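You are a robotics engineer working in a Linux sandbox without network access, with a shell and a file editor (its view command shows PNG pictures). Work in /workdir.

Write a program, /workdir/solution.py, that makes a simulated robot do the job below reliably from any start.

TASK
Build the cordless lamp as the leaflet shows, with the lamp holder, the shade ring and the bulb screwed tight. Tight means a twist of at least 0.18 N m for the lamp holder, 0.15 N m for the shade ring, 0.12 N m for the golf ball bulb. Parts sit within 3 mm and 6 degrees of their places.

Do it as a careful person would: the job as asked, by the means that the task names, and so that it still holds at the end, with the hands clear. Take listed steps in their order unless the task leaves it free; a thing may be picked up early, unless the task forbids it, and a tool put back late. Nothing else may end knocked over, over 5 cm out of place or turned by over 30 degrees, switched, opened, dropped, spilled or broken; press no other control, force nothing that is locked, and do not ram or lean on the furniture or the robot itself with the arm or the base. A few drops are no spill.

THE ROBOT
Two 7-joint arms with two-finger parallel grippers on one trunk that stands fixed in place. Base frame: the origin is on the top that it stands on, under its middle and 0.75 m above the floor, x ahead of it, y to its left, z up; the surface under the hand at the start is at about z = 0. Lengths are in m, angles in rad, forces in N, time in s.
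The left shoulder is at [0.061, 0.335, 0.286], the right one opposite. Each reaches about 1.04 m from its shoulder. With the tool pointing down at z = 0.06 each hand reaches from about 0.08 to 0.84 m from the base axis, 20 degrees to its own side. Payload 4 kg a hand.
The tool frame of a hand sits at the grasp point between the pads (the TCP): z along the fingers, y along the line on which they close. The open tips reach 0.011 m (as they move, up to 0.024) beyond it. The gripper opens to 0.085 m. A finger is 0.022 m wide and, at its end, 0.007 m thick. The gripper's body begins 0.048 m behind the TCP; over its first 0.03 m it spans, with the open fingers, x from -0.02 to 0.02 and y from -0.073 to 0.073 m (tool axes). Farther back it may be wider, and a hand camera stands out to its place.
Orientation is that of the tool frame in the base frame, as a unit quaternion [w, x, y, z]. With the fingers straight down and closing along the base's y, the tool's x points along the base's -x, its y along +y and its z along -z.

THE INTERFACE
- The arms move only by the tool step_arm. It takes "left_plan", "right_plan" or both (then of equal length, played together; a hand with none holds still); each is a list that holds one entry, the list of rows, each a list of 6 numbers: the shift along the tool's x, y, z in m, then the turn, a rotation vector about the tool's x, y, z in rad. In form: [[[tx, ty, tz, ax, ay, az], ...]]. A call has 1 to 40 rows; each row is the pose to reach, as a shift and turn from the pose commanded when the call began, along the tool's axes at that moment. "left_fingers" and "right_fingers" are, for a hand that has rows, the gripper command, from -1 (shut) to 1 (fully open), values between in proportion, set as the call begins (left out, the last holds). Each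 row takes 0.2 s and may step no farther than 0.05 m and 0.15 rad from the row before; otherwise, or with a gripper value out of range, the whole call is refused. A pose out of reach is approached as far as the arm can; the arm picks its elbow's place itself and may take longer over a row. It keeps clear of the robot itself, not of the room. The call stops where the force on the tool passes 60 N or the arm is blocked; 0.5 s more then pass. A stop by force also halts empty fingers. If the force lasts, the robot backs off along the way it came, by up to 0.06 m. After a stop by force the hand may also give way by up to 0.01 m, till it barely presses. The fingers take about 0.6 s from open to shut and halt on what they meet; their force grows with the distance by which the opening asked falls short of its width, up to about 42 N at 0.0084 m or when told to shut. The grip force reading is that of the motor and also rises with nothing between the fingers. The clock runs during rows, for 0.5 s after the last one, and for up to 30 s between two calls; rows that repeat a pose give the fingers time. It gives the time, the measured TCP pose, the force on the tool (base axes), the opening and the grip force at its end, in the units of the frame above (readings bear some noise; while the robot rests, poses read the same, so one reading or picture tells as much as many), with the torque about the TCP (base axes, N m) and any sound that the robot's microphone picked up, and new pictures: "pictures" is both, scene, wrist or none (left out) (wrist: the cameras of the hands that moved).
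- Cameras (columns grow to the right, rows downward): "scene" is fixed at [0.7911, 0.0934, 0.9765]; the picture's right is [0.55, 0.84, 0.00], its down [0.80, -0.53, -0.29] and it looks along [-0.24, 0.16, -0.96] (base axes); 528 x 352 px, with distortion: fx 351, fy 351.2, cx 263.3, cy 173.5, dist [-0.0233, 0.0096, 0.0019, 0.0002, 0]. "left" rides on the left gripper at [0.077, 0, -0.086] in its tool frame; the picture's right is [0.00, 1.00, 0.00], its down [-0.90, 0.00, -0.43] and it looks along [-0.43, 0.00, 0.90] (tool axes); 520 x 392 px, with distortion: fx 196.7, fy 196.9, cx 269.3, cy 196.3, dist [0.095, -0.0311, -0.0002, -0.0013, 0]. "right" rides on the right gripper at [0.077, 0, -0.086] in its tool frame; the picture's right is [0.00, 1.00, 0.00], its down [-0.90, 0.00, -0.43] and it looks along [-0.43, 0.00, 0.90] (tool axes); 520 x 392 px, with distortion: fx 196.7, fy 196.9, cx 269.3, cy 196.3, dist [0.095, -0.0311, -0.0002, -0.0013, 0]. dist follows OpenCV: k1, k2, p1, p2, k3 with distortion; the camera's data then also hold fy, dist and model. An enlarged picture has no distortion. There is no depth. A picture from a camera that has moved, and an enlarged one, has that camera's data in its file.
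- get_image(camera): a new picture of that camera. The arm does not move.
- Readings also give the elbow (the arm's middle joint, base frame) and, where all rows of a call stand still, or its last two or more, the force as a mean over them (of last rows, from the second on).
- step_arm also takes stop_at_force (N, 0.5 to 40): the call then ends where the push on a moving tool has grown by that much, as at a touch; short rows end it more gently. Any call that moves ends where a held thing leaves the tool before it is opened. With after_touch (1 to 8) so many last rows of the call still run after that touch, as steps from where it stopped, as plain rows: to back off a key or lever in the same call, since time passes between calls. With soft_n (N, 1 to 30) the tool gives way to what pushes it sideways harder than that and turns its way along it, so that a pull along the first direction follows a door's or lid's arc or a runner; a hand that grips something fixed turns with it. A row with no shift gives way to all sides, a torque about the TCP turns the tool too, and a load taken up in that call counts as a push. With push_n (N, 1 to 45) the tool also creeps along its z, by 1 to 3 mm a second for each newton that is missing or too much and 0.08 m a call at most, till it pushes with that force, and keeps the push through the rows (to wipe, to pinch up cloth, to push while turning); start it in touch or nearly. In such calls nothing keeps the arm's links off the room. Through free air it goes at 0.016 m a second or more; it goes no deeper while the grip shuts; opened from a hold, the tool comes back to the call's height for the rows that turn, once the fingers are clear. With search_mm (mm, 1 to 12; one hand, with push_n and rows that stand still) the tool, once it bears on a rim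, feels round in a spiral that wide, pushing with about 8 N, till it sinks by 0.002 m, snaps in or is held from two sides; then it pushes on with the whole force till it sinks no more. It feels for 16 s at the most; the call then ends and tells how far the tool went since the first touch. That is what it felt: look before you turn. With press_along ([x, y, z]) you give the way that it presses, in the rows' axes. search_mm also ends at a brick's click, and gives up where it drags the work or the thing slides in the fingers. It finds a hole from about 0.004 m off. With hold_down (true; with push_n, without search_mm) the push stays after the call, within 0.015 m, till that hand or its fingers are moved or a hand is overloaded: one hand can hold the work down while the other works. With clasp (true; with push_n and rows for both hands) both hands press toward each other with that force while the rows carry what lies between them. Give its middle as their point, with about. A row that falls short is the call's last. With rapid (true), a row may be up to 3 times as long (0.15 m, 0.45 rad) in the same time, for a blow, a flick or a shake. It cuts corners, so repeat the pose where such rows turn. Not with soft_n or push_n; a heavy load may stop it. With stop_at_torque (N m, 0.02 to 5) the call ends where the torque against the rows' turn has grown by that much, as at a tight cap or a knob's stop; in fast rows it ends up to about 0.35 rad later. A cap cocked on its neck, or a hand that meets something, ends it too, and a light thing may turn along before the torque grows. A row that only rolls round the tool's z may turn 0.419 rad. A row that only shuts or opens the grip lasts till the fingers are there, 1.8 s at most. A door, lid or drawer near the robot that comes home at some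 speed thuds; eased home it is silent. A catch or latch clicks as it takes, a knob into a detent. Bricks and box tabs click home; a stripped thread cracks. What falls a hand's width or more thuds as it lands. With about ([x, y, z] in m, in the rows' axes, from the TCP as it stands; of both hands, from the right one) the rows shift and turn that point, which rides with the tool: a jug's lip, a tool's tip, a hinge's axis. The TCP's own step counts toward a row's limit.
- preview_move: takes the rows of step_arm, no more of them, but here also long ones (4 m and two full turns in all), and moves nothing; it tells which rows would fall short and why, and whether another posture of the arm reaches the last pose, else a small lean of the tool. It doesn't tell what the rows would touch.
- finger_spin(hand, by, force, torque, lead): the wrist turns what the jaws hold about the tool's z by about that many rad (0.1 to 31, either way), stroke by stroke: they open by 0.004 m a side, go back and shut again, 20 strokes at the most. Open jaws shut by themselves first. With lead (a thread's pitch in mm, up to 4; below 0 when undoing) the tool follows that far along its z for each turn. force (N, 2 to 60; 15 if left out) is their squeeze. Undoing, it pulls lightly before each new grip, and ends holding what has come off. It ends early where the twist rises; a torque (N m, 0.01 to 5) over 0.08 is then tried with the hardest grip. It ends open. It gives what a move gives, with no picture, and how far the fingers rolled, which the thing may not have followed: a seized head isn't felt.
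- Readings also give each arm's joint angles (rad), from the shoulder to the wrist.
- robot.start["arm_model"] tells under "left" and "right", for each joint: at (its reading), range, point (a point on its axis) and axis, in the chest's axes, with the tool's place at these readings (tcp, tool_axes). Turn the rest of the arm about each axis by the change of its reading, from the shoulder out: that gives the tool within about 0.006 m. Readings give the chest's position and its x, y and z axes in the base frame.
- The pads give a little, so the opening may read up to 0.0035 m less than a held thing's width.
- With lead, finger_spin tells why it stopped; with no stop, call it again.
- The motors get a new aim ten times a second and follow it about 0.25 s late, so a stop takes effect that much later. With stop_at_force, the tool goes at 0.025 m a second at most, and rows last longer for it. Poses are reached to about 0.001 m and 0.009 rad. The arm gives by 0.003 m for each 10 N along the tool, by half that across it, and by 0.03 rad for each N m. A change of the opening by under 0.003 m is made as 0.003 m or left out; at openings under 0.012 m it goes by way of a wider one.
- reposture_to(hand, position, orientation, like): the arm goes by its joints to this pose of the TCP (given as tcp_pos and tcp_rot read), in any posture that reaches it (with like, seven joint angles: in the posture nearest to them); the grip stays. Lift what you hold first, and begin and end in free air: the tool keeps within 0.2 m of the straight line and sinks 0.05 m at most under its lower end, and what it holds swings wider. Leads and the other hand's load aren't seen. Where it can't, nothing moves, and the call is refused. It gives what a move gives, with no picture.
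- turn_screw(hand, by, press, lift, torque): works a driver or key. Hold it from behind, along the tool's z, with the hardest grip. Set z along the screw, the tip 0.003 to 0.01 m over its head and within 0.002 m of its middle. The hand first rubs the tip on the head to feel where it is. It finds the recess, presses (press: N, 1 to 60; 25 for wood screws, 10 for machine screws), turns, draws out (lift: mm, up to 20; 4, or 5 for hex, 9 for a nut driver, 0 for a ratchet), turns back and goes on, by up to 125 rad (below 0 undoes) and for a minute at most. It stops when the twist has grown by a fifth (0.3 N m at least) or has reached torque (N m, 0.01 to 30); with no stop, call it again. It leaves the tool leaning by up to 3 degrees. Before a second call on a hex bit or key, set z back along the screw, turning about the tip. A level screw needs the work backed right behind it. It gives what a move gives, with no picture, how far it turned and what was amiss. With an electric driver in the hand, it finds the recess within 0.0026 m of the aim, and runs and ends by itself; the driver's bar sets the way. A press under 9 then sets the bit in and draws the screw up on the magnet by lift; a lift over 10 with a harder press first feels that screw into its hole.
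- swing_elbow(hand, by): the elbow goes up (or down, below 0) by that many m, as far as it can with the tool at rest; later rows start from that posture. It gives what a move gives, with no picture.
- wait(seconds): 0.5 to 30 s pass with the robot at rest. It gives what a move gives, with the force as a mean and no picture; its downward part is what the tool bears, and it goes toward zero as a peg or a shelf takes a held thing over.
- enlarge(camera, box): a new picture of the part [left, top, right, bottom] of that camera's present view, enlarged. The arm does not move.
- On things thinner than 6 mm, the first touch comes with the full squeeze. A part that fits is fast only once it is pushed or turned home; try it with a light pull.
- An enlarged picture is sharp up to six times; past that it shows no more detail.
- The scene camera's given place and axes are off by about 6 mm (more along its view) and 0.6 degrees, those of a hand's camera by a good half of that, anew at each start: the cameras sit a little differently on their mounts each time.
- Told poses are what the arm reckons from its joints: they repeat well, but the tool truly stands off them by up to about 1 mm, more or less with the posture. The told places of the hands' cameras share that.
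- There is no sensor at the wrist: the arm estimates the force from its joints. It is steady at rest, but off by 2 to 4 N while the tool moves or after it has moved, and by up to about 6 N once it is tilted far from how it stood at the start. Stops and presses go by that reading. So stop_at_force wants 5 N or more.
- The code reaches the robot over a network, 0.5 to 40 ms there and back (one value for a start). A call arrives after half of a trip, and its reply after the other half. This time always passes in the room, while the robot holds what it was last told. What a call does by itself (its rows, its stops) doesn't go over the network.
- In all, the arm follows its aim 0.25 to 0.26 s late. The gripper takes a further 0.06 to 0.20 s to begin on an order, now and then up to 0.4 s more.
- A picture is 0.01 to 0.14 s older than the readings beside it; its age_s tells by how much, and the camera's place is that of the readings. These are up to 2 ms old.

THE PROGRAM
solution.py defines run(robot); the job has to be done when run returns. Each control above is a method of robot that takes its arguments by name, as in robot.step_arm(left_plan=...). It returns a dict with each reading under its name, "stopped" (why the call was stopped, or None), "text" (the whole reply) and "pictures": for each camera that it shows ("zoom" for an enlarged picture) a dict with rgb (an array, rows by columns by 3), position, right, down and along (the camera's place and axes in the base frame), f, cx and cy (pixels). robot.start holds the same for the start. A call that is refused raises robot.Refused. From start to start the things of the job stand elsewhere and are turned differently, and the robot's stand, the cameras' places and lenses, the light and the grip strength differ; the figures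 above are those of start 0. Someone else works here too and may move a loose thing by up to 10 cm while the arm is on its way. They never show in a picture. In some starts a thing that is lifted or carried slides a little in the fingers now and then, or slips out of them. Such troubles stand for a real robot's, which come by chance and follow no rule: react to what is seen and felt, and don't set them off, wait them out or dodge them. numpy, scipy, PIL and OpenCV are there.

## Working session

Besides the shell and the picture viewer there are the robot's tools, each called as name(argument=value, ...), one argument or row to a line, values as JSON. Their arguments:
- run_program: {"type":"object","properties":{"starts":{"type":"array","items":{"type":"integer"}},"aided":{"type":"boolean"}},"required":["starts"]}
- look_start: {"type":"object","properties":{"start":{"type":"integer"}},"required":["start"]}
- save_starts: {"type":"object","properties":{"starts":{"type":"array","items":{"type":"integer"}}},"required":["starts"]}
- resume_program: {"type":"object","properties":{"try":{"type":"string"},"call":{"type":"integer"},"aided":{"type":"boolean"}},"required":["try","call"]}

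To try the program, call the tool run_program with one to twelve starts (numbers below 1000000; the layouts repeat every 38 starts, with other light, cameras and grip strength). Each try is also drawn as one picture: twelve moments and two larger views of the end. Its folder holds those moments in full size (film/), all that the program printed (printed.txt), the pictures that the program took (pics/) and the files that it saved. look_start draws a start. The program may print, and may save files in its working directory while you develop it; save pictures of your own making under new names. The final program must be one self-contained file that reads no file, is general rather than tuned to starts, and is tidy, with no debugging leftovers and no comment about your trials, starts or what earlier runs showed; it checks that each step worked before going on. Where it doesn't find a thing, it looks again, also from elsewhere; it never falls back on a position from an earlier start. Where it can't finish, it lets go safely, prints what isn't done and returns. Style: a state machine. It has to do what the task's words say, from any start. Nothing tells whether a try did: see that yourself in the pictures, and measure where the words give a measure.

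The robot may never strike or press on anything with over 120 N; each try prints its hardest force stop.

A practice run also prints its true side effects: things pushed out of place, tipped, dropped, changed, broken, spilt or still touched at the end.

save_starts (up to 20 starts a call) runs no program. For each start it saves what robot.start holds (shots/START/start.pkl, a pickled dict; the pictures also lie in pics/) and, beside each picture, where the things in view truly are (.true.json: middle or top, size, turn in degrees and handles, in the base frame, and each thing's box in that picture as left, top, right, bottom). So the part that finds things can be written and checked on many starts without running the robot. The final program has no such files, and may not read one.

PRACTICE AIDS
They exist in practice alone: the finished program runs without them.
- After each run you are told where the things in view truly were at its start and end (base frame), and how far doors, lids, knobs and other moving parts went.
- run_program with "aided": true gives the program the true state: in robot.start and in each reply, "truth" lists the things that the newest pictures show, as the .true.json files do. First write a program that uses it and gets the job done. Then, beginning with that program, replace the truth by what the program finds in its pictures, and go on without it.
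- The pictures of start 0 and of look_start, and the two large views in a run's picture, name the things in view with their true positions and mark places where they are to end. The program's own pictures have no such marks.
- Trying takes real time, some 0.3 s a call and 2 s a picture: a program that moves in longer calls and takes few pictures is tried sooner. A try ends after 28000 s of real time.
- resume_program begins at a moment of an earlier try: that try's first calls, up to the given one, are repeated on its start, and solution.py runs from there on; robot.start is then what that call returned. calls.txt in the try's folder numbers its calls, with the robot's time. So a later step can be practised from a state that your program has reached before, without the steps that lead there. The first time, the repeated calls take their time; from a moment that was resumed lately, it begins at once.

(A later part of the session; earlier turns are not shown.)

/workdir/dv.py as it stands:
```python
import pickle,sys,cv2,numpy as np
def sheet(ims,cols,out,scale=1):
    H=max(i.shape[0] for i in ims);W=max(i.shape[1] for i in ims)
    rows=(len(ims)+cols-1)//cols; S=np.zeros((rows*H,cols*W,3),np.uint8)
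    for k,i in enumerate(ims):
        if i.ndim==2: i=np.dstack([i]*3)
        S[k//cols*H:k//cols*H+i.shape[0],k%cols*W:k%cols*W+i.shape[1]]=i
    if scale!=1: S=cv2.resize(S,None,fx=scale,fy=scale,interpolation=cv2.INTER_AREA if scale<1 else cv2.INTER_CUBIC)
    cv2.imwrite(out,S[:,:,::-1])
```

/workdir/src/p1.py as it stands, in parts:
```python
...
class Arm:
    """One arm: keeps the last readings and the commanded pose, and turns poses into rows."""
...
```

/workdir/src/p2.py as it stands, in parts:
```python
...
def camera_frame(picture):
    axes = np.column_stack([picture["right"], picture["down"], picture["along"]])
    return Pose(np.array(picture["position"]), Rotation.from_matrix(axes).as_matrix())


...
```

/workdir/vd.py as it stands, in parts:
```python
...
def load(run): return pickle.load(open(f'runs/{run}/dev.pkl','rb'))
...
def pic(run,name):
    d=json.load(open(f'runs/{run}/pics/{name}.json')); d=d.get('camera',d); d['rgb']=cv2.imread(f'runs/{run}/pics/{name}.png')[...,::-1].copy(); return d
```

View /workdir/v/a.png

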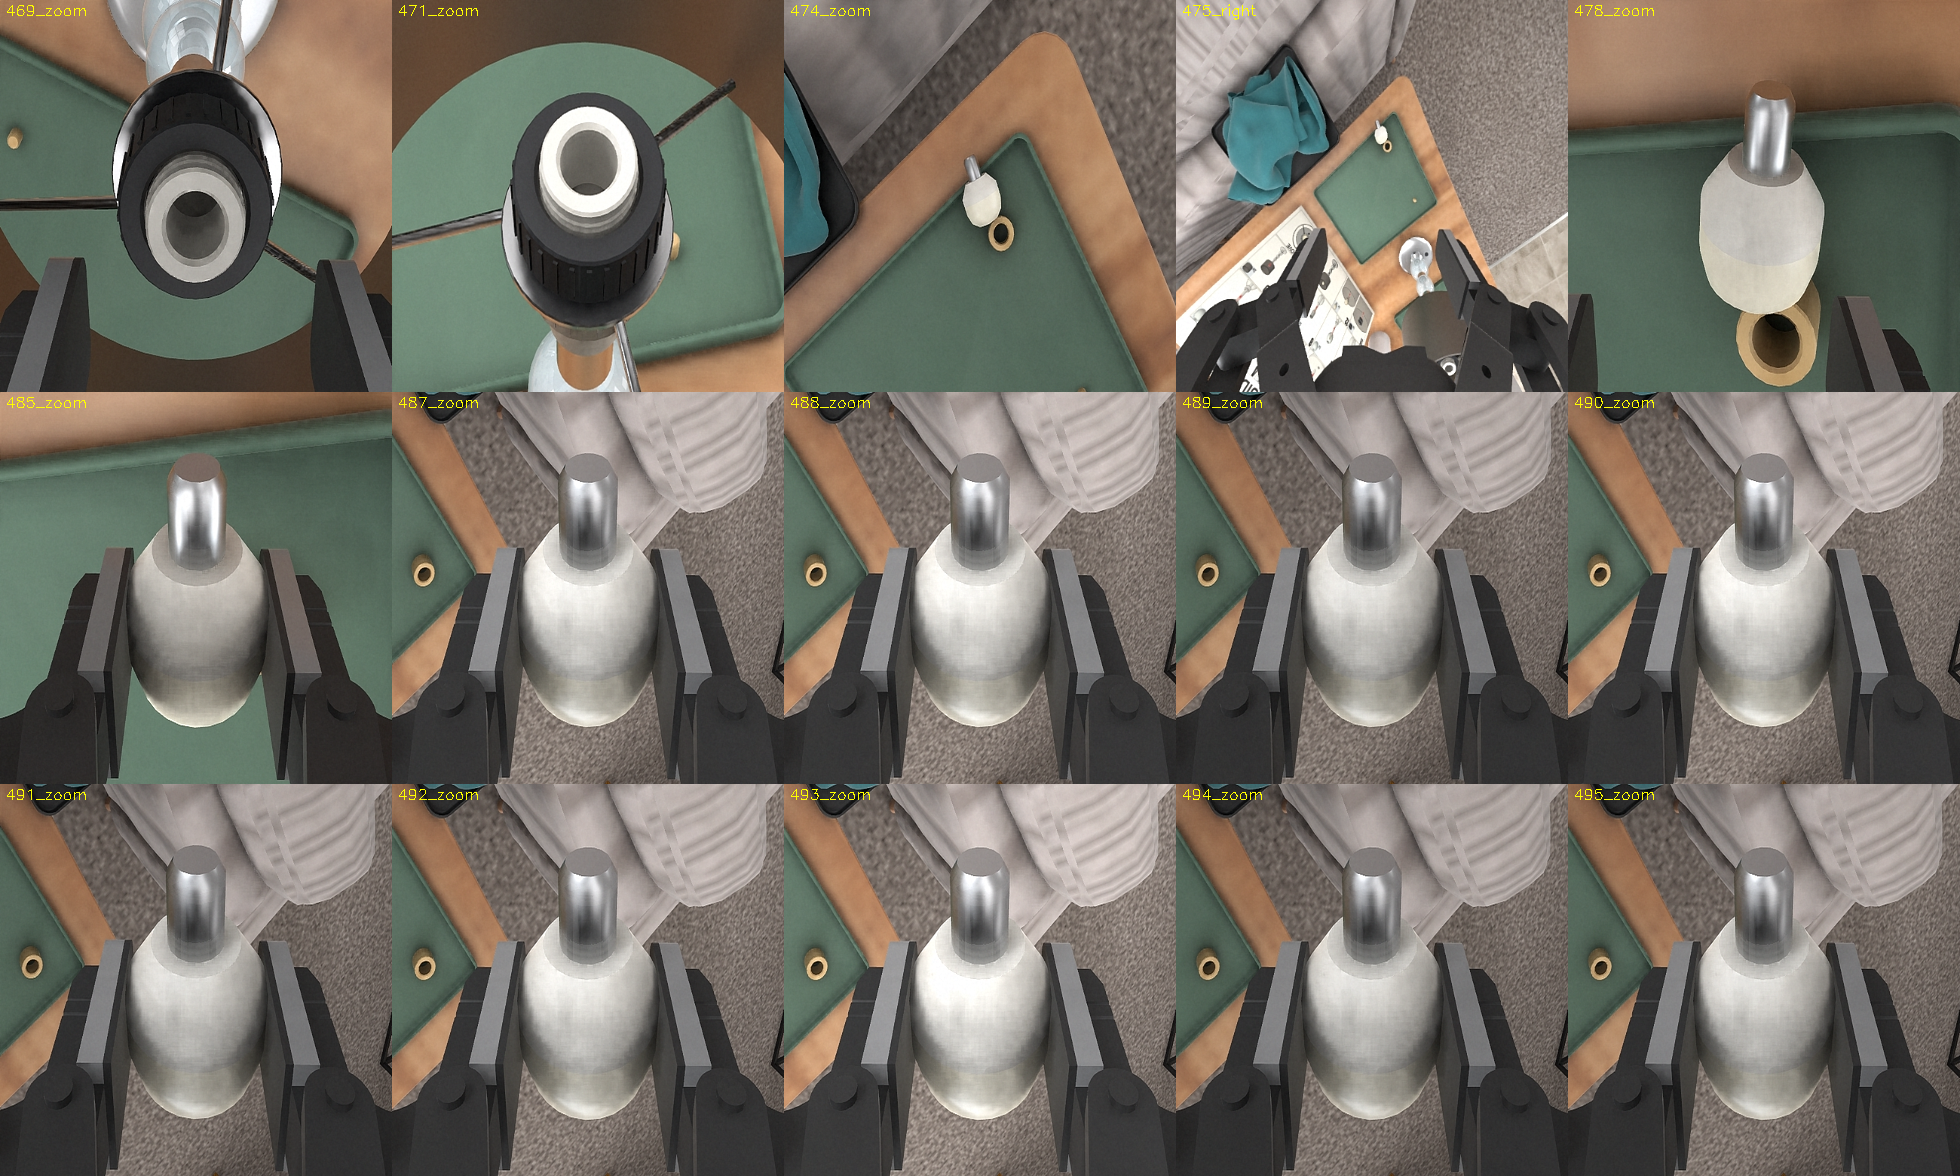

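```bash
cd /workdir && cat src/p0.py src/p1.py src/p3.py; cat runs/027_start54/pics/487_zoom.json; cat runs/027_start54/pics/485_zoom.json; cat runs/027_start54/printed.txt
```

```text
"""Builds the cordless lamp.

One arm finds each part with its camera, threads it on the rod in the leaflet's order, and screws
the lamp holder, the shade ring and the bulb tight. The state machine is the class Job at the end.
"""
import math
from collections import Counter
from dataclasses import dataclass
from enum import Enum, auto
from functools import cached_property, lru_cache
from itertools import product

import cv2
import numpy as np
from scipy.optimize import least_squares
from scipy.spatial.transform import Rotation

UP = np.array([0.0, 0.0, 1.0])
FULL_OPEN = 0.085


# ---------------------------------------------------------------- geometry

def turn(vector):
    """Rotation matrix of a rotation vector."""
    return cv2.Rodrigues(np.asarray(vector, float))[0]


def rotvec(matrix):
    return Rotation.from_matrix(matrix).as_rotvec()


def unit(vector):
    vector = np.asarray(vector, float)
    return vector / np.maximum(np.linalg.norm(vector, axis=-1, keepdims=True), 1e-12)


def angle_between(a, b):
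    return math.acos(np.clip(unit(a) @ unit(b), -1.0, 1.0))


def swing(a, b):
    """The smallest rotation that takes direction a to direction b."""
    normal = np.cross(a, b)
    if np.linalg.norm(normal) < 1e-9:
        normal = np.cross(a, [0.6, 0.8, 0.0])
    return turn(unit(normal) * angle_between(a, b))


def bearing(vector):
    return math.atan2(vector[1], vector[0])


def wrap(angle):
    return (angle + math.pi) % (2 * math.pi) - math.pi


def tool_axes(heading, tilt=0.0):
    """Fingers down, then leaned by tilt toward heading, with the camera on that side."""
    return turn(UP * heading) @ turn([0.0, -tilt, 0.0]) @ np.diag([1.0, -1.0, -1.0])


@dataclass(frozen=True)
class Pose:
    """A frame in the base frame: origin p and axes R."""
    p: np.ndarray
    R: np.ndarray

    def __matmul__(self, inner):
        return Pose(self.to_base(inner.p), self.R @ inner.R)

    @property
    def inverse(self):
        return Pose(-self.p @ self.R, self.R.T)

    def shifted(self, by):
        return Pose(self.p + by, self.R)

    def to_base(self, points):
        return points @ self.R.T + self.p

    def to_local(self, points):
        return (points - self.p) @ self.R

    def near(self, other):
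        return np.linalg.norm(self.p - other.p) < 0.005 and np.linalg.norm(rotvec(self.R.T @ other.R)) < 0.05

    def toward(self, other, share):
        return Pose(self.p + share * (other.p - self.p),
                    self.R @ turn(share * rotvec(self.R.T @ other.R)))


def spun(angle):
    """A turn about z, as a frame."""
    return Pose(np.zeros(3), turn(UP * angle))


def level(point, height):
    """The point at this height over another."""
    return np.array([point[0], point[1], height])


def span(a, b):
    """Distance of two points as seen from above."""
    return math.hypot(a[0] - b[0], a[1] - b[1])


# -------------------------------------------------------------------- arms

class Chain:
    """Kinematics of one arm, for many postures at once."""

    def __init__(self, start, side):
        model = start["arm_model"][side]
        chest = Pose(np.array(start["chest position"]), np.array(start["chest axes"]).T)
        self.zero = np.array(model["at"])
        self.limits = np.array(model["range"])
        self.limits[3, 0] = 0.25  # a nearly straight elbow leaves no reach to spare
        self.points = chest.to_base(np.array(model["point"]))
        self.axes = unit(np.array(model["axis"]) @ chest.R.T)
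        self.skew = np.cross(np.eye(3), self.axes[:, None, :])
        self.tool = Pose(chest.to_base(np.array(model["tcp"])), chest.R @ np.array(model["tool_axes"]).T)
        self.shoulder, elbow, wrist = self.points[[1, 3, 5]]
        self.upper = np.linalg.norm(elbow - self.shoulder)
        self.fore = np.linalg.norm(wrist - elbow)
        self.hand = np.linalg.norm(self.tool.p - wrist)
        bent = self.forward(np.array([[0.0, 1.0, 0.0, 1.0, 0.0, 1.0, 0.0]]))
        self.zero_heading = bearing(bent[0][0] - self.shoulder)

    def forward(self, q):
        """Tool positions, tool axes, joint points and joint axes."""
        change = (q - self.zero)[:, :, None, None]
        turns = np.eye(3) + np.sin(change) * self.skew + (1 - np.cos(change)) * (self.skew @ self.skew)
        R, t = np.tile(np.eye(3), (len(q), 1, 1)), np.zeros((len(q), 3))
        points, axes = [], []
        for i, (point, axis) in enumerate(zip(self.points, self.axes)):
            points.append(R @ point + t)
            axes.append(R @ axis)
            R = R @ turns[:, i]
            t = points[-1] - R @ point
        return R @ self.tool.p + t, R @ self.tool.R, np.stack(points, 1), np.stack(axes, 1)

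    def refine(self, q, p, R, steps, pull):
        """Damped Newton steps toward tool poses; spare freedom eases the twisting joints."""
        for _ in range(steps):
            at, axes_at, points, axes = self.forward(q)
            error = np.hstack([p - at, 0.3 * rotvec(R @ axes_at.transpose(0, 2, 1))])
            J = np.concatenate([np.cross(axes, at[:, None] - points), 0.3 * axes], 2).transpose(0, 2, 1)
            inverse = J.transpose(0, 2, 1) @ np.linalg.inv(J @ J.transpose(0, 2, 1) + 1e-5 * np.eye(6))
            ease = -pull * q * [0, 0, 1.0, 0, 0.1, 0, 0]
            step = (inverse @ (error[..., None] - J @ ease[..., None]))[..., 0] + ease
            q = q + step * np.minimum(1.0, 0.4 / np.maximum(abs(step).max(1, keepdims=True), 1e-9))
        at, axes_at = self.forward(q)[:2]
        miss = np.linalg.norm(p - at, axis=1) + 0.3 * np.linalg.norm(rotvec(R @ axes_at.transpose(0, 2, 1)), axis=1)
        return q, miss

    def margin(self, q):
        """Distance from the nearest joint limit."""
        return np.minimum(q - self.limits[:, 0], self.limits[:, 1] - q).min(-1)

    def solve(self, poses):
        """Elbow-up postures for tool poses, and their margins (negative: out of reach)."""
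        p, R = np.array([pose.p for pose in poses]), np.array([pose.R for pose in poses])
        wrist = p - self.hand * R[:, :, 2] - self.shoulder
        reach = np.linalg.norm(wrist, axis=1)
        heading = np.arctan2(wrist[:, 1], wrist[:, 0])
        outward = np.stack([np.cos(heading), np.sin(heading), 0 * heading], 1)
        cosine = (reach ** 2 - self.upper ** 2 - self.fore ** 2) / (2 * self.upper * self.fore)
        q = np.zeros((len(p), 7))
        q[:, 0] = wrap(heading - self.zero_heading) * self.axes[0, 2]
        q[:, 3] = np.arccos(np.clip(cosine, -0.9, 0.99))
        q[:, 1] = np.arccos(wrist[:, 2] / reach) - np.arctan2(
            self.fore * np.sin(q[:, 3]), self.upper + self.fore * np.cos(q[:, 3]))
        q[:, 5] = math.pi - np.arctan2((R[:, :, 2] * outward).sum(1), -R[:, 2, 2]) - q[:, 1] - q[:, 3]
        _, straight, _, axes = self.forward(q)
        rolled = straight.transpose(0, 2, 1) @ R
        q[:, 6] = np.arctan2(rolled[:, 1, 0] - rolled[:, 0, 1], rolled[:, 0, 0] + rolled[:, 1, 1]) \
            * np.sign((axes[:, 6] * straight[:, :, 2]).sum(1))
        q, _ = self.refine(q, p, R, 14, 0.4)
        flipped = (q[:, 5] < 0) & (abs(q[:, 4]) > 1.0)
        q[flipped, 4:] = q[flipped, 4:] * [1, -1, 1] + [math.pi, 0.0, math.pi]
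        q, miss = self.refine(q, p, R, 3, 0.0)
        q = wrap(q)
        return q, np.where(miss < 0.001, self.margin(q), -1.0)


class Arm:
    """One arm: keeps the last readings and the commanded pose, and turns poses into rows."""

    def __init__(self, robot, side):
        self.robot, self.side = robot, side
        self.chain = Chain(robot.start, side)
        self.read(robot.start)
        self.aim = self.pose
        picture = robot.start["pictures"][side]
        self.lens = View(picture, camera_frame(picture))
        self.mount = self.pose.inverse @ self.lens.frame
        self.mount_error = spun(0.0)
        self.gauge = 0.0  # the width of what the fingers last closed on

    def read(self, reply):
        side = self.side
        w, x, y, z = reply[side + "_tcp_rot"]
        self.pose = Pose(np.array(reply[side + "_tcp_pos"]), Rotation.from_quat([x, y, z, w]).as_matrix())
        self.q = np.array(reply[side + "_joint angles"])
        self.width = reply[side + "_grip_width"]
        self.squeeze = reply[side + "_grasp_force"]
        self.force = np.array(reply[side + "_contact_force"])
        self.moment = np.array(reply[side + "_moment"])
        self.text = reply["text"]
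        self.stopped = reply["stopped"]

    def step(self, poses, width=None, **options):
        """One call through the given poses, a row each. True if it ran to its end."""
        rows = [[*map(float, self.aim.to_local(pose.p)), *map(float, rotvec(self.aim.R.T @ pose.R))]
                for pose in poses]
        return self.send(rows, poses[-1], width, **options)

    def send(self, rows, end, width=None, **options):
        options[self.side + "_plan"] = [rows]
        if width is not None:
            options[self.side + "_fingers"] = float(np.clip(2 * width / FULL_OPEN - 1, -1, 1))
        self.read(self.robot.step_arm(pictures="none", **options))
        done = not self.stopped and "out of reach" not in self.text
        self.aim = end if done else self.pose
        return done

    def follow(self, poses, stride=0.045, settle=0, **options):
        """Goes through the poses on straight legs. True if it got there."""
        rows, last = [], self.aim
        for pose in poses:
            count = max(np.linalg.norm(pose.p - last.p) / stride,
                        np.linalg.norm(rotvec(last.R.T @ pose.R)) / 0.14)
            count = max(1, math.ceil(count - 1e-6))
            rows += [last.toward(pose, (i + 1) / count) for i in range(count)]
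            last = pose
        rows += [last] * settle
        while rows:
            count = 1
            while count < min(len(rows), 40) and np.linalg.norm(rotvec(self.aim.R.T @ rows[count].R)) < 2.8:
                count += 1
            if not self.step(rows[:count], **options):
                return False
            rows = rows[count:]
        return True

    def grip(self, width, rows=3):
        return self.step([self.aim] * rows, width)

    def close_on(self, width, squeeze):
        """Grips something so wide by asking for an opening that is less by squeeze. True if it is there."""
        self.gauge = width
        self.grip(max(width - squeeze, 0.0), 4)
        return self.gripping()

    def gripping(self):
        return max(self.gauge - 0.0042, 0.0003) < self.width < self.gauge + 0.004

    def feel_to(self, goal, stride):
        """Goes to a pose, so far each row, unless it touches something. True if it got there."""
        return self.follow([goal], stride, stop_at_force=7)

    def straighten(self, slack=0.1):
        """Brings the elbow back up if it has drifted aside by more than slack."""
        q, margin = self.chain.solve([self.pose])
        elbows = self.chain.forward(np.vstack([q, self.q]))[2][:, 3]
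        if margin[0] > 0 and np.linalg.norm(elbows[0] - elbows[1]) > slack:
            self.read(self.robot.swing_elbow(hand=self.side, by=0.3))
            self.aim = self.pose

    def roll(self, angle, stride, advance=0.0):
        """Turns the tool about its z while it advances along it. True if it ran to its end."""
        count = math.ceil(abs(angle) / stride)
        rows = [[0.0, 0.0, float(advance * share), 0.0, 0.0, float(angle * share)]
                for share in np.arange(1, count + 1) / count]
        return self.send(rows, self.aim @ Pose(UP * advance, turn(UP * angle)))

    def look(self, point=None, half=0.0):
        """A picture of the hand's camera; with a point, enlarged to show so much round it."""
        if point is None:
            picture = self.robot.get_image(camera=self.side)["pictures"][self.side]
        else:
            lens = self.lens
            point = lens.frame.to_base((self.pose @ self.mount @ self.mount_error).to_local(point))
            extent = np.clip(half / lens.pixel_size(point) / lens.size[1], 1 / 12, 0.49) * lens.size
            middle = np.clip(lens.project(point), extent, lens.size - extent)
            box = np.r_[middle - extent, middle + extent].round().astype(int).tolist()
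            picture = self.robot.enlarge(camera=self.side, box=box)["pictures"]["zoom"]
        told = camera_frame(picture)
        self.pose = told @ self.mount.inverse
        return View(picture, told @ self.mount_error)


def mount_error(sightings):
    """How a hand's camera really sits, from its rays to marks on the lamp's axis.

    sightings: (camera frame as told, the mark as found by it, its true height).
    Also gives the foot of the axis. Stray sightings are left out; None if too few agree.
    """
    def misses(x):
        error = Pose(x[:3], turn(x[3:6]))
        sideways = []
        for told, mark, height in sightings:
            seen, expected = told.to_local(mark), (told @ error).to_local(level(x[6:], height))
            sideways.append(expected[:2] - seen[:2] * expected[2] / seen[2])
        return np.r_[np.ravel(sideways) / 0.0004, x[:3] / 0.003, x[3:6] / 0.005]

    while len(sightings) >= 6:
        best = least_squares(misses, np.r_[np.zeros(6), sightings[0][1][:2]], loss="soft_l1", x_scale=0.001)
        worst = abs(best.fun[:-6]).argmax()
        if abs(best.fun[worst]) < 3:
            return Pose(best.x[:3], turn(best.x[3:6])), level(best.x[6:], 0.0)
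        sightings = sightings[:worst // 2] + sightings[worst // 2 + 1:]
    return None


# ------------------------------------------------------------ keeping clear

def tip_reach(width):
    """How far the finger tips stand beyond the TCP at this opening."""
    return -0.03315 + math.sqrt(0.05715 ** 2 - (width / 2 - 0.0062) ** 2)


def block(x, y, z, step, radius):
    """Spheres (x, y, z, radius) that fill a box; all given in mm."""
    stops = [np.linspace(a, b, 1 + math.ceil((b - a) / step)) for a, b in (x, y, z)]
    return np.stack(np.meshgrid(*stops, radius), -1).reshape(-1, 4) / 1000


@lru_cache
def hand_shape(width):
    """Spheres that cover the hand, in the tool frame. Those of the finger ends have no radius."""
    half, tip = width * 500, tip_reach(width) * 1000
    finger = np.vstack([
        block((-11, 11), (half, half + 7), (tip - 38, tip), 7, 0),
        block((-11, 11), (half + 13.5, half + 13.5), (tip - 38, tip - 6.5), 7, 0),
        block((-13, 13), (half + 1, half + 31), (tip - 57, tip - 38), 10, 2),
        block((-18, 18), (42, max(64, half + 30)), (-93, tip - 57), 14, 4)])
    palm = block((-18, 18), (-38, 38), (-98, -50), 12, 4)
    motor = block((-53, -33), (-15, 15), (-126, -89), 13, 5)
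    camera = block((-8, 8), (-10, 10), (-22, -4), 5, 5)
    camera[:, :3] = camera[:, :3] @ turn([0.0, -0.44, 0.0]).T + [0.076, 0.0, -0.0935]
    bracket = block((30, 70), (-10, 10), (-135, -120), 14, 7)
    module = block((36, 74), (-46, 46), (-167, -148), 16, 8)
    wrist = block((0, 0), (0, 0), (-310, -150), 27, 52)
    return np.vstack([finger, finger * [1, -1, 1, 1], palm, motor, camera, bracket, module, wrist,
< truncated lines 347-370 >
...neither has been seen."""
    CELL = 0.0025
    CORNER = np.array([-0.25, -1.15])
    SHAPE = (560, 920)
    WALLS = 0.3     # farther than this from the table, anything may stand
    HIGH = 0.275    # the leaflet and the seats round the table stay below this
    LOOSE = 0.1     # and so do loose parts below this
    FLOOR, RIM = 0.005, 0.015
    WOOD, TRAY, VAGUE = 1, 2, 3

    def __init__(self):
        self.labels = np.zeros(self.SHAPE, np.uint8)
        self.places = np.dstack([*(np.indices(self.SHAPE) * self.CELL + self.CORNER[:, None, None]),
                                 np.full(self.SHAPE, 0.01)])
        self.table, self.trays, self.scanned = np.zeros((3, *self.SHAPE), bool)
        self.pending = np.ones(self.SHAPE, bool)
        self.layers = [(self.HIGH, np.full(self.SHAPE, -1.0))]

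    def cells(self, points):
        index = np.rint((points[..., :2] - self.CORNER) / self.CELL).astype(int)
        return tuple(np.moveaxis(np.clip(index, 0, np.array(self.SHAPE) - 1), -1, 0))

    def paint(self, view, things, sharp):
        """Enters what a view shows of table and trays. Only a sharp view overrules earlier ones."""
        shown = np.select([covered(view, things, 0.004), view.green, view.wood],
                          [0, self.TRAY if sharp else self.VAGUE, self.WOOD])
        pixels = view.project(self.places)
        seen = view.holds(pixels) & (unit(view.frame.p - self.places)[..., 2] > 0.55)
        column, row = pixels[seen].round().astype(int).T
        new, old = shown[row, column], self.labels[seen]
        self.labels[seen] = np.where((old == 0) | (new > 0) & sharp, new, old)
        if sharp:
            inner = widen(seen, -0.03 / self.CELL)
            self.scanned |= inner
            self.pending &= ~inner
            for thing in things:
                self.labels[self.within(thing.middle, thing.kind.radius + 0.005) & (self.labels == 0)] = self.VAGUE
        self.rebuild()

    def within(self, spot, radius):
        return np.hypot(self.places[..., 0] - spot[0], self.places[..., 1] - spot[1]) < radius

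    def next_pending(self, thorough):
        """The spot round which most still wants a look: of the trays' surroundings, or of all the table."""
        wanted = self.pending & self.table & (self.layers[0][1] > 0.01)
        if not thorough:
            wanted &= widen(widen(self.labels >= self.TRAY, -0.02 / self.CELL), 0.09 / self.CELL)
        weight = cv2.GaussianBlur(wanted[::4, ::4].astype(np.float32), (0, 0), 9)
        if weight.max() < (0.03 if thorough else 0.07):
            return None
        spot = self.places[::4, ::4][np.unravel_index(weight.argmax(), weight.shape)]
        self.pending &= ~self.within(spot, 0.1)
        return spot

    def rebuild(self):
        def grown(mask, by):
            return widen(mask, by / self.CELL)

        def distance(mask):
            return np.clip((depth(~mask) - depth(mask)) * self.CELL, -1.0, 1.0)

        solid = grown(grown(grown(self.labels > 0, 0.008), -0.028), 0.02)
        pieces = blobs(solid, 1)
        if not pieces:
            return
        self.table = hull_of(pieces[0])
        self.trays = grown(trays_of((self.labels == self.TRAY) & self.table, self.CELL), 0.003)
        strange = grown(grown(~(self.trays | (self.labels > 0) & self.table), -0.035), 0.04)
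        standing = strange & grown(self.table, -0.025)
        high = strange & (grown(standing, 0.1) | ~grown(self.table, 0.06))
        self.layers = [(self.HIGH, distance(high)), (self.LOOSE, distance(~self.scanned)),
                       (self.RIM, distance(self.trays & ~grown(self.trays, -0.008))),
                       (self.FLOOR, distance(self.trays)), (np.inf, distance(~grown(self.table, self.WALLS)))]

    def height(self, spot):
        """Of the surface that a thing stands on there."""
        return self.FLOOR if self.trays[self.cells(spot)] else 0.0

    def gaps(self, spheres, tubes=()):
        """Room round each sphere, up to 0.04. Heights are known better than places, and count twice."""
        x, y, z, radius = spheres.reshape(-1, 4).T
        bottom = z - radius
        gap = np.minimum(2 * bottom, 0.04)
        cells = self.cells(spheres.reshape(-1, 4))
        for top, distance in self.layers:
            gap = np.minimum(gap, np.maximum(distance[cells] - radius, 2 * (bottom - top)))
        for u, v, inner, outer, top in tubes:
            near = np.flatnonzero((bottom < top + 0.02) & (abs(x - u) < outer + 0.1))
            off = np.hypot(x[near] - u, y[near] - v)
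            aside = np.maximum(off - outer, inner - off) - radius[near]
            gap[near] = np.minimum(gap[near], np.maximum(aside, 2 * (bottom[near] - top)))
        return gap.reshape(spheres.shape[:-1])


@dataclass(frozen=True)
class Grip:
    """A way to hold a part: the tool's pose in the part's frame, the width between the pads, and a cost."""
    pose: Pose
    width: float
    cost: float = 0.0

    @property
    def tilt(self):
        """How far the tool leans from the part's axis; positive with the camera toward the part's top."""
        return math.atan2(self.pose.R[2, 0], -self.pose.R[2, 2])

    @property
    def passable(self):
        """Whether it leaves a bulb's cap free for the other hand."""
        return self.width == BULB.width and abs(self.tilt) < 1.85


# How far the finger tips pass the held spot, how far that lies above the part's waist, and the cost.
HOLDS = ((0.009, 0.0, 0.0), (0.009, 0.003, 0.4), (0.005, 0.0, 0.6),
         (0.005, 0.02, 1.2), (0.005, -0.007, 1.2), (0.002, 0.0, 2.5))


def grips(kind, tilt):
    """The grips that take a part with the tool leaning so far from its axis, the firmest first."""
    axes = tool_axes(0.0, tilt)
    along, across = abs(math.cos(tilt)) + 1e-6, abs(math.sin(tilt)) + 1e-6
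    if kind is SHADE:
        places = ((0.0, 0.0789), (0.0, -0.0789))
    else:
        places = ((0.0, 0.0),) + ((0.007, 0.0), (-0.007, 0.0)) * (across < 0.1)
    for (x, y), (inset, lift, cost) in product(places, HOLDS):
        lowest = inset * along + 0.011 * across + 0.002
        highest = kind.ledge + min(inset / along, 0.011 / across)
        if lowest <= highest:
            spot = np.array([x, y, np.clip(max(kind.waist, lowest) + lift, lowest, highest)])
            yield Grip(Pose(spot - axes[:, 2] * (tip_reach(kind.width) - inset), axes), kind.width, cost + 200 * abs(x))


def end_grips(kind):
    """The grips that take a lying part by its two ends."""
    for x, (inset, cost), way in product((0.0, 0.005, -0.005), ((0.009, 1.0), (0.005, 1.3)), (1, -1)):
        axes = tool_axes(0.0, math.pi / 2) @ turn(UP * way * math.pi / 2)
        spot = UP * kind.height / 2 - axes @ [x, 0.0, tip_reach(kind.height) - inset]
        yield Grip(Pose(spot, axes), kind.height, cost + 200 * abs(x))


@dataclass
class Grasp:
    """A tool pose at a part, the width held, the opening to come and go with, and how good it is."""
    pose: Pose = None
    width: float = 0.0
    opening: float = 0.0
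    merit: float = -np.inf

    def __bool__(self):
        return bool(self.merit > -np.inf)


class Planner:
    """Chooses grasps and ways for one arm that keep clear of the terrain and of the given tubes."""
    TILTS = np.radians([way * tilt for tilt in (0, 15, 30, 40, 50, 62, 75, 90, 105, 120, 135) for way in (1, -1)][1:])
    HOVER = 0.055

    def __init__(self, chain, terrain, tubes):
        self.chain, self.terrain, self.tubes = chain, terrain, tubes

    def hand_gaps(self, p, R, shape):
        centres = p[:, None] + shape[:, :3] @ R.transpose(0, 2, 1)
        return self.terrain.gaps(np.dstack([centres, np.tile(shape[:, 3], (len(p), 1))]), self.tubes)

    def forearm_gap(self, q):
        points = self.chain.forward(q)[2]
        shares = np.linspace(0.15, 1.0, 6)[:, None]
        centres = points[:, 5, None] + shares * (points[:, 3] - points[:, 5])[:, None]
        return self.terrain.gaps(np.dstack([centres, np.full(centres.shape[:2], 0.06)])).min(1)

    def rate(self, poses, widths, rise):
        """Merits of tool poses that are entered from so much above; -inf where that can't be done."""
        merit = np.full(len(poses), -np.inf)
        p, R = np.array([pose.p for pose in poses]), np.array([pose.R for pose in poses])
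        shape = np.vstack([hand_shape(width) for width in widths])
        gaps = self.hand_gaps(p, R, shape)
        free = np.flatnonzero(gaps.min(1) > 0.002)
        if len(free):
            low, low_margin = self.chain.solve([poses[i] for i in free])
            high, high_margin = self.chain.solve([poses[i].shifted(UP * rise) for i in free])
            margin = np.minimum(low_margin, high_margin)
            sound = (margin > 0.12) & (abs(high - low).max(1) < 0.5 + 3 * rise) & (self.forearm_gap(low) > 0.02)
            beside = gaps[free][:, shape[:, 3] > 0].min(1)
            merit[free] = np.where(sound, np.minimum(gaps[free].min(1) / 0.004, 1.0) + 0.7 * beside / 0.04
                                   + np.minimum(margin / 0.6, 1.0), -np.inf)
        return merit

    def best(self, pose, grip, spare, rise, ways=24):
        """The best tool pose with this grip, tried in so many ways round the axis of a part's pose."""
        poses = [pose @ spun(2 * math.pi * i / ways) @ grip.pose for i in range(ways)]
        poses = [pose for pose in poses if pose.R[2, 2] < -0.15]
        if not poses:
            return Grasp()
        merits = self.rate(poses, (grip.width + 0.006, grip.width + spare), rise)
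        return Grasp(poses[merits.argmax()], grip.width, grip.width + spare, merits.max() - grip.cost)

    def placement(self, seat, grip, rise):
        """The best way to bring a part to its seat. The shade's spokes keep to the seat's."""
        return self.best(seat.pose, grip, 0.008, rise, 3 if seat.kind is SHADE else 24)

    def grasp(self, thing, favourites, onward):
        """The best grasp. favourites: the best tilts of the tool; onward: a grip's merit for what follows."""
        kind, best, lying = thing.kind, Grasp(), abs(thing.axis[2]) < 0.7
        ends = [thing] + [posed(kind, thing.middle, -thing.axis)] * int(lying and kind.two_way)
        families = [(3 * abs(tilt - np.array(favourites)).min(), list(grips(kind, tilt))) for tilt in self.TILTS]
        if lying and kind.height < FULL_OPEN - 0.02:
            families.append((0.0, list(end_grips(kind))))
        for cost, family in sorted(families, key=lambda family: family[0]):
            extra = onward(family[0]) - min(cost, 3.0) if family else -np.inf
            for grip, (spare, tight), end in product(family, ((0.016, 0.0), (0.008, 0.5)), ends):
                if extra - grip.cost - tight + 2.7 > best.merit:
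                    grasp = self.best(end.pose, grip, 0.028 if kind is SHADE else spare, self.HOVER)
                    grasp.merit += extra - tight
                    best = max(best, grasp, key=lambda grasp: grasp.merit)
        return best

    def viewpoint(self, mount, point, distance, slants):
        """A tool pose whose camera looks at a point from so far, at the first slant that can be reached."""
        outward = bearing(point - self.chain.shoulder)
        poses = []
        for slant, aside in product(slants, (0.0, 0.8, -0.8, 1.6, -1.6)):
            axes = tool_axes(outward + aside, slant + 0.14)
            poses.append(Pose(point - tool_axes(outward + aside, slant)[:, 2] * distance - axes @ mount.p, axes))
        room = self.hand_gaps(np.array([pose.p for pose in poses]), np.array([pose.R for pose in poses]),
                              hand_shape(FULL_OPEN)).min(1)
        sound = np.flatnonzero((self.chain.solve(poses)[1] > 0.2) & (room > 0.03))
        return poses[sound[0]] if len(sound) else None

    def free_spots(self, kind, near):
        """Places on the table with room for a part and the fingers, the handiest first."""
        terrain = self.terrain
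        spots = terrain.places[::16, ::16][widen(terrain.table, -0.06 / terrain.CELL)[::16, ::16]]
        spots = np.array([level(spot, terrain.height(spot)) for spot in spots])
        radius = max(kind.radius, kind.height / 2) + 0.025
        room = terrain.gaps(np.column_stack([spots + UP * (radius + 0.003), np.full(len(spots), radius)]), self.tubes)
        return sorted(spots[room > 0.002], key=lambda spot: abs(span(spot, self.chain.shoulder) - 0.52)
                      + 0.3 * span(spot, near) + 0.1 * (spot[2] < terrain.FLOOR))

    def route(self, start, q, goal, shape, room):
        """Tool poses from start to goal: up, across by the joints, and down. None if there is no way."""
        rises = (0.0, 0.03, 0.07, 0.12, 0.18, 0.25, 0.33)
        tops = [start.shifted(UP * rise) for rise in rises]
        firsts, misses = self.chain.refine(np.tile(q, (len(rises), 1)), np.array([top.p for top in tops]),
                                           np.array([top.R for top in tops]), 12, 0.0)
        ends = [goal.shifted(UP * rise) for rise in rises]
        lasts, margins = self.chain.solve(ends)
        ups = self.stages(tops, (misses < 0.002) & (self.chain.margin(firsts) > -0.05), shape, room)
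        downs = self.stages(ends, margins > 0.05, shape, room)
        for i, j, arch in sorted(product(ups, downs, (0.0, 0.25, 0.5)),
                                 key=lambda way: rises[way[0]] + rises[way[1]] + way[2]):
            share = np.linspace(0, 1, 3 + int(abs(lasts[j] - firsts[i]).max() / 0.03 + 40 * arch))[:, None]
            path = firsts[i] + share * (lasts[j] - firsts[i])
            path += arch * np.sin(math.pi * share) * [0, -1, 0, 0, 0, 0.5, 0]
            p, R = self.chain.forward(path)[:2]
            if (self.chain.margin(path[1:]).min() > -0.05 and self.forearm_gap(path).min() > 0.02
                    and self.hand_gaps(p, R, shape).min() > room):
                rows = np.maximum(np.linalg.norm(np.diff(p, axis=0), axis=1) / 0.032,
                                  np.linalg.norm(rotvec(R[1:] @ R[:-1].transpose(0, 2, 1)), axis=1) / 0.105)
                marks = np.flatnonzero(np.diff(np.floor(np.cumsum(rows)))) + 1
                return [tops[i]] * 2 + [Pose(p[k], R[k]) for k in marks] + [ends[j]] * 2 + [goal]
        return None

    def stages(self, poses, reachable, shape, room):
        """Those of a rising row of poses that can be reached and leave room to move sideways."""
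        gaps = self.hand_gaps(np.array([pose.p for pose in poses]), np.array([pose.R for pose in poses]), shape)
        return np.flatnonzero(np.cumprod(reachable) * (gaps.min(1) > room))
{"position": [0.5288, 0.0062, 0.5484], "right": [0.8545, 0.2061, 0.4768], "down": [0.0156, -0.9277, 0.373], "along": [0.5192, -0.3113, -0.796], "f": 619.4, "cx": 248.4, "cy": 92.6, "age_s": 0.026}{"position": [0.7665, -0.2622, 0.155], "right": [0.4715, -0.8417, -0.2632], "down": [-0.7442, -0.5399, 0.3933], "along": [-0.4732, 0.0105, -0.8809], "f": 621.4, "cx": 249.9, "cy": 92.2, "age_s": 0.032}Not done: bulb
```

```bash
cd /workdir && cat dev.py; cat fake.py; cat t23.py
```

```text
# ======== development harness (never part of the final program)
import pickle, time, traceback, copy
np.set_printoptions(precision=3, suppress=True, linewidth=220)
LOGF = None
TRUTH = {}
T0 = time.time()
NOW = [0.0, 0, 0]
NAMES = {'foot collar':'foot collar','large ball':'large crystal ball','medium ball':'medium crystal ball','small ball':'small crystal ball','spacer':'spacer','neck sleeve':'neck sleeve','lamp holder':'lamp holder','shade ring':'shade ring','bulb':'golf ball bulb','shade':'drum shade','lamp base':'lamp base','rod tip':'lamp base',"holder's top":'lamp holder'}
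def log(*a):
    print(f'[{NOW[0]:6.1f} r{time.time()-T0:5.0f} c{NOW[1]}]', *a, file=LOGF, flush=True)
def mm(v): return np.round(np.asarray(v)*1000,1)
class Spy:
    def __init__(s, robot): s.r = robot; s.start = robot.start; s.Refused = robot.Refused
    def __getattr__(s, name):
        f = getattr(s.r, name)
        def call(**k):
            r = f(**k); NOW[1] += 1
            if 'time_s' in r: NOW[0] = r['time_s']
            if r.get('pictures'): NOW[2] += 1; TRUTH['now'] = r.get('truth') or []
            if name not in ('get_image', 'enlarge'):
                side = k.get('hand') or ('left' if 'left_plan' in k else 'right')
                rows = k.get(side + '_plan', [[]])[0]
                odd = [l for l in r['text'].split('\n') if any(w in l for w in ('reach', 'sound', 'thud', 'click', 'crack', 'short'))]
                log('    ', name[:5], len(rows), {a[-7:]: round(b, 3) for a, b in k.items() if isinstance(b, (int, float))}, 'p', mm(r[side+'_tcp_pos']), 'F', np.round(r[side+'_contact_force'],1), 'Mz', r[side+'_moment'][2], 'w', round(r[side+'_grip_width']*1000,1), r[side+'_grasp_force'], 'q', np.round(r[side+'_joint angles'],1), r['stopped'] or '', *odd)
            return r
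        return call
def versus(t):
    c = [x for x in TRUTH.get('now', []) if x['name'] == NAMES.get(t.kind.name)]
    if not c: return 'at %s' % mm(t.middle)
    x = min(c, key=lambda x: np.linalg.norm(t.middle - x['centre']))
    return 'at %s err %s tilt %.1f/%s' % (mm(t.middle), mm(t.middle - x['centre']), math.degrees(angle_between(t.axis, UP)), x.get('tilt'))
def shot(view, things, tag):
    im = view.rgb.copy()
    for t in things:
        if t.kind.name == 'peg':
            cv2.circle(im, tuple(view.project(t.middle).round().astype(int).tolist()), int(t.kind.radius / view.pixel_size(t.middle)), (0, 255, 255), 1); continue
        P, n, w = edges_of(t, view)
        for u, ww in zip(view.project(P), w): cv2.circle(im, tuple(int(round(v)) for v in u), 0, (255, 0, 0) if ww > .6 else (0, 0, 255), -1)
        u = view.project(t.middle); cv2.putText(im, f'{t.kind.name[:9]} {t.score:.2f}', (int(np.clip(u[0]-30, 0, 400)), int(np.clip(u[1]-t.kind.radius/view.pixel_size(t.middle)-4, 26, 380))), 0, 0.45, (255, 255, 0), 1)
    cv2.putText(im, f'{NOW[1]} {tag}', (3, 12), 0, 0.45, (0, 255, 255), 1)
    cv2.imwrite(f'o{NOW[1]:04d}_{tag}.jpg', im[..., ::-1], [cv2.IMWRITE_JPEG_QUALITY, 88])
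REC = []
def wrapf(name, after):
    f = globals()[name]
    def g(*a, **k):
        r = f(*a, **k); after(r, *a, **k); return r
    globals()[name] = g
def wrapm(cls, name, before=None, after=None):
    f = getattr(cls, name)
    def g(self, *a, **k):
        if before: before(self, *a, **k)
        r = f(self, *a, **k)
        if after: after(self, r, *a, **k)
        return r
    setattr(cls, name, g)
def plain(t): return (t.kind.name, t.pose.p, t.pose.R, t.score, t.kind.radius)
def keepview(view, tag, **more):
    REC.append(dict(call=NOW[1], tag=tag, frame=(view.frame.p, view.frame.R), truth=TRUTH.get('now'), f=view.focal, c=view.centre, png=cv2.imencode('.jpg', view.rgb, [cv2.IMWRITE_JPEG_QUALITY, 97, cv2.IMWRITE_JPEG_SAMPLING_FACTOR, cv2.IMWRITE_JPEG_SAMPLING_FACTOR_444])[1], **more))
DEPTH = [0]
_rec = recognise
def recognise(view, kinds, known=(), toppled=False):
    DEPTH[0] += 1; r = _rec(view, kinds, known, toppled); DEPTH[0] -= 1
    for t in r: log('  saw', t.kind.name, round(t.score, 2), versus(t))
    shot(view, r + (clutter(view, list(known) + r) if len(kinds) != 1 or kinds[0] is not BASE else []), 'scan'); keepview(view, 'scan', known=[plain(t) for t in known], found=[plain(t) for t in r], kinds=[k.name for k in kinds]); return r
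def _bf(r, guesses, view, *a, **k):
    if not DEPTH[0]:
        log('  fit', r.kind.name, round(r.score, 2), 'moved', mm(r.middle - guesses[0].middle), versus(r)); shot(view, [r], 'fit'); keepview(view, 'fit', guess=plain(guesses[0]), found=[plain(r)], args=a)
wrapf('best_fit', _bf)
wrapf('mount_error', lambda r, s: log('  MOUNT', len(s), r and (mm(r[0].p), mm(rotvec(r[0].R)), 'axis', mm(r[1]))))
def describe(g): return 'none' if not g else 'merit %.2f head %.0f tilt %.0f open %.0f p %s' % (g.merit, math.degrees(bearing(g.pose.R[:, 0])), math.degrees(math.asin(np.clip(g.pose.R[2, 0], -1, 1))), g.opening * 1000, mm(g.pose.p))
wrapm(Planner, 'grasp', after=lambda s, r, *a: log('  grasp', describe(r)))
wrapm(Job, 'travel', after=lambda s, r, goal, *a, **k: r or log('  TRAVEL FAILED', goal and mm(goal.p)))
wrapm(Job, 'inspect', after=lambda s, r: log('  held', r, s.held and (mm(s.held.pose.p), s.held.axis)))
wrapm(Job, 'stroke', after=lambda s, r, *a: log('  TWIST %.2f' % r, 'at %.2f' % (s.turned + a[0]), np.round(a, 4)))
wrapf('darkest_dot', lambda r, v, b: log('  DOT %.2f %.0f' % (r[0], math.degrees(bearing(r[1]))), [x['yaw'] for x in TRUTH['now'] if x['name'] == 'lamp base']))
wrapf('spoked', lambda r, s, v: log('  SPOKE %.0f' % (math.degrees(bearing(r.pose.R[:, 0])) % 120), [x['yaw'] % 120 for x in TRUTH['now'] if x['name'] == 'drum shade']))
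def snapshot(job):
    d = {k: v for k, v in job.__dict__.items() if k in ('axis', 'dot', 'done', 'toppled', 'width', 'turned')}
    d.update(width=job.arm.gauge, side=job.arm.side, err=(job.arm.mount_error.p, job.arm.mount_error.R), mount=(job.arm.mount.p, job.arm.mount.R), loose=[plain(t) for t in job.loose], target=job.target and plain(job.target), held=job.held and plain(job.held), q=job.arm.q, pose=(job.arm.pose.p, job.arm.pose.R),
             labels=cv2.imencode('.png', job.terrain.labels)[1], scanned=cv2.imencode('.png', job.terrain.scanned.astype(np.uint8))[1])
    return d
SNAP = []
def entering(name):
    def f(job):
        log('STATE', name, STEPS[min(job.done, len(STEPS) - 1)].kind.name, job.done); SNAP.append(dict(snapshot(job), state=name, call=NOW[1]))
        if job.done >= STOP_AFTER and name not in ('finish', 'give_up'): raise StopIteration
    return f
for _s in State:
    if _s is not State.END: wrapm(Job, _s.name.lower(), before=entering(_s.name.lower()))
def run(robot):
    global LOGF
    LOGF = open('log.txt', 'w')
    job = Job(Spy(robot))
    try: job.run()
    except StopIteration: pass
    except Exception: log(traceback.format_exc()); print(traceback.format_exc()[-600:])
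    pickle.dump(dict(rec=REC, snap=SNAP, start={k: v for k, v in robot.start.items() if k != 'pictures'}), open('dev.pkl', 'wb'))
    print('done', job.done, 'sim', NOW[0], 'real', round(time.time() - T0), 'again', {f'{d}:{s.name}': n for (d, s), n in job.visits.items() if n > 1 or s.name in ('RECOVER', 'SET_DOWN')})
# kinematic stand-in for the robot: min-norm IK, no physics
from vd import *
class Fake:
    Refused=RuntimeError
    def __init__(s,j): s.j=j; s.q={a.side:a.q.copy() for a in j.arms}; s.w={a.side:a.width for a in j.arms}; s.worst={'left':9,'right':9}; s.rows=0; s.log=[]
    def reply(s):
        r=dict(text='',stopped=None)
        for a in s.j.arms:
            p,R=a.chain.forward(s.q[a.side][None])[:2]; x,y,z,w=Rotation.from_matrix(R[0]).as_quat(); k=a.side
            r.update({k+'_tcp_pos':p[0],k+'_tcp_rot':[w,x,y,z],k+'_joint angles':s.q[k],k+'_grip_width':s.w[k],k+'_grasp_force':0,k+'_contact_force':[0,0,0],k+'_moment':[0,0,0]})
        return r
    def step_arm(s,**k):
        a=s.j.arms['right_plan' in k]; side=a.side; p,R=a.chain.forward(s.q[side][None])[:2]; P=Pose(p[0],R[0]); last=np.zeros(6)
        if side+'_fingers' in k: s.w[side]=max((k[side+'_fingers']+1)/2*FULL_OPEN,a.gauge-0.001)
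        for row in k[side+'_plan'][0]:
            G=P@Pose(np.array(row[:3]),turn(row[3:])); q,miss=a.chain.refine(s.q[side][None],G.p[None],G.R[None],4,0.0)
            s.jump=max(getattr(s,'jump',0),abs(q[0]-s.q[side]).max()); s.q[side]=q[0]; s.worst[side]=min(s.worst[side],a.chain.margin(q)[0]); s.rows+=1
        s.log.append((side,s.q[side].round(1)))
        return s.reply()
    def swing_elbow(s,hand,by):
        a=s.j.arms[hand=='right']; s.q[hand]=a.chain.solve([a.pose])[0][0]; s.log.append((hand,'swing')); return s.reply()
def fake(j):
    o=j.arms[j.arm is j.arms[0]]; h=math.copysign(0.3,o.chain.shoulder[1])
    o.pose=o.aim=Pose(level(o.chain.shoulder,0.45)+0.2*turn(UP*h)[:,0],tool_axes(h)); o.q=o.chain.solve([o.pose])[0][0]
    f=Fake(j); j.robot=f
    for a in j.arms: a.robot=f; a.read(f.reply()); a.aim=a.pose
    return f
from fake import *
for run in sorted(glob.glob('runs/'+sys.argv[1]+'*')):
    D=load(run[5:]); I=[i for i,s in enumerate(D['snap']) if s['state']=='grasp' and s['done']==10]
    for i in I[:1]+I[1:][-1:]:
        j=restore(D,i); a=j.arm; t0=time.time(); g=j.plan_grasp(j.target)
        if not g: print(run[9:],i,'no passable grasp',bool(j.plan_grasp(j.target,False))); continue
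        a.pose=g.pose.shifted(UP*0.035); a.q=a.chain.solve([a.pose])[0][0]; a.gauge=a.width=g.width
        j.held=j.taken=Thing(BULB,g.pose.inverse@j.target.pose); j.loose=[t for t in j.loose if t is not j.target]
        f=fake(j); j.inspect=lambda:True; tr=j.travel; res=[]
        j.travel=lambda *a,**k:(res.append(tr(*a,**k)),res[-1])[1]
        tilt=math.degrees(j.present_grip().tilt)
        if abs(tilt)>20: j.regrip()
        j.measure=lambda t,r:(Thing(t.kind,t.pose,1.0),None); st=j.align()
        print(run[9:],i,a.side,'merit %.1f tilt %.0f'%(g.merit,tilt),st.name,[int(r) for r in res],{k:round(v,2) for k,v in f.worst.items()},'rows',f.rows,'jump %.2f'%f.jump,'swings',sum(isinstance(x[1],str) for x in f.log),'%.1fs'%(time.time()-t0))
```

```bash
cd /workdir && python3 - <<'E'
from vd import *
S=pickle.load(open('shots/16/start.pkl','rb'))
class R: start=S
a=Arm(R,'right')
for n in ('485','487','488','495'):
    p=pic('027_start54',n+'_zoom'); t=camera_frame(p)@a.mount.inverse; print(n,t.p.round(4).tolist(),t.R.round(2).tolist())
ims=[cv2.imread(f)[...,::-1] for f in sorted(glob.glob('runs/027_start54/pics/*scene.png'))+sorted(glob.glob('runs/027_start54/film/*'))[-4:]]
sheet([cv2.resize(i,(600,400)) for i in ims],3,'v/a.png',1.0)
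E
ls runs | grep -E 'start(16|54)$'; ls runs/027_start54/film; python3 t23.py 022_start16
```

```text
485 [0.6902, -0.2782, 0.0703] [[0.88, 0.47, -0.11], [0.48, -0.84, 0.24], [0.02, -0.26, -0.96]]
487 [0.5865, -0.0581, 0.4723] [[-0.24, 0.85, 0.46], [0.97, 0.21, 0.12], [0.01, 0.48, -0.88]]
488 [0.5865, -0.0581, 0.4723] [[-0.24, 0.85, 0.46], [0.97, 0.21, 0.12], [0.01, 0.48, -0.88]]
495 [0.5866, -0.0581, 0.4722] [[-0.24, 0.85, 0.46], [0.97, 0.21, 0.12], [0.01, 0.48, -0.88]]
022_start16
027_start54
00_0s.png
01_26s.png
02_73s.png
03_102s.png
04_154s.png
05_194s.png
06_283s.png
07_360s.png
08_495s.png
09_610s.png
10_798s.png
11_875s.png
start16 60 right merit 2.1 tilt -75 LOWER [1, 1, 1, 1, 1] {'left': np.float64(0.26), 'right': np.float64(0.44)} rows 179 jump 0.20 swings 0 0.4s
```

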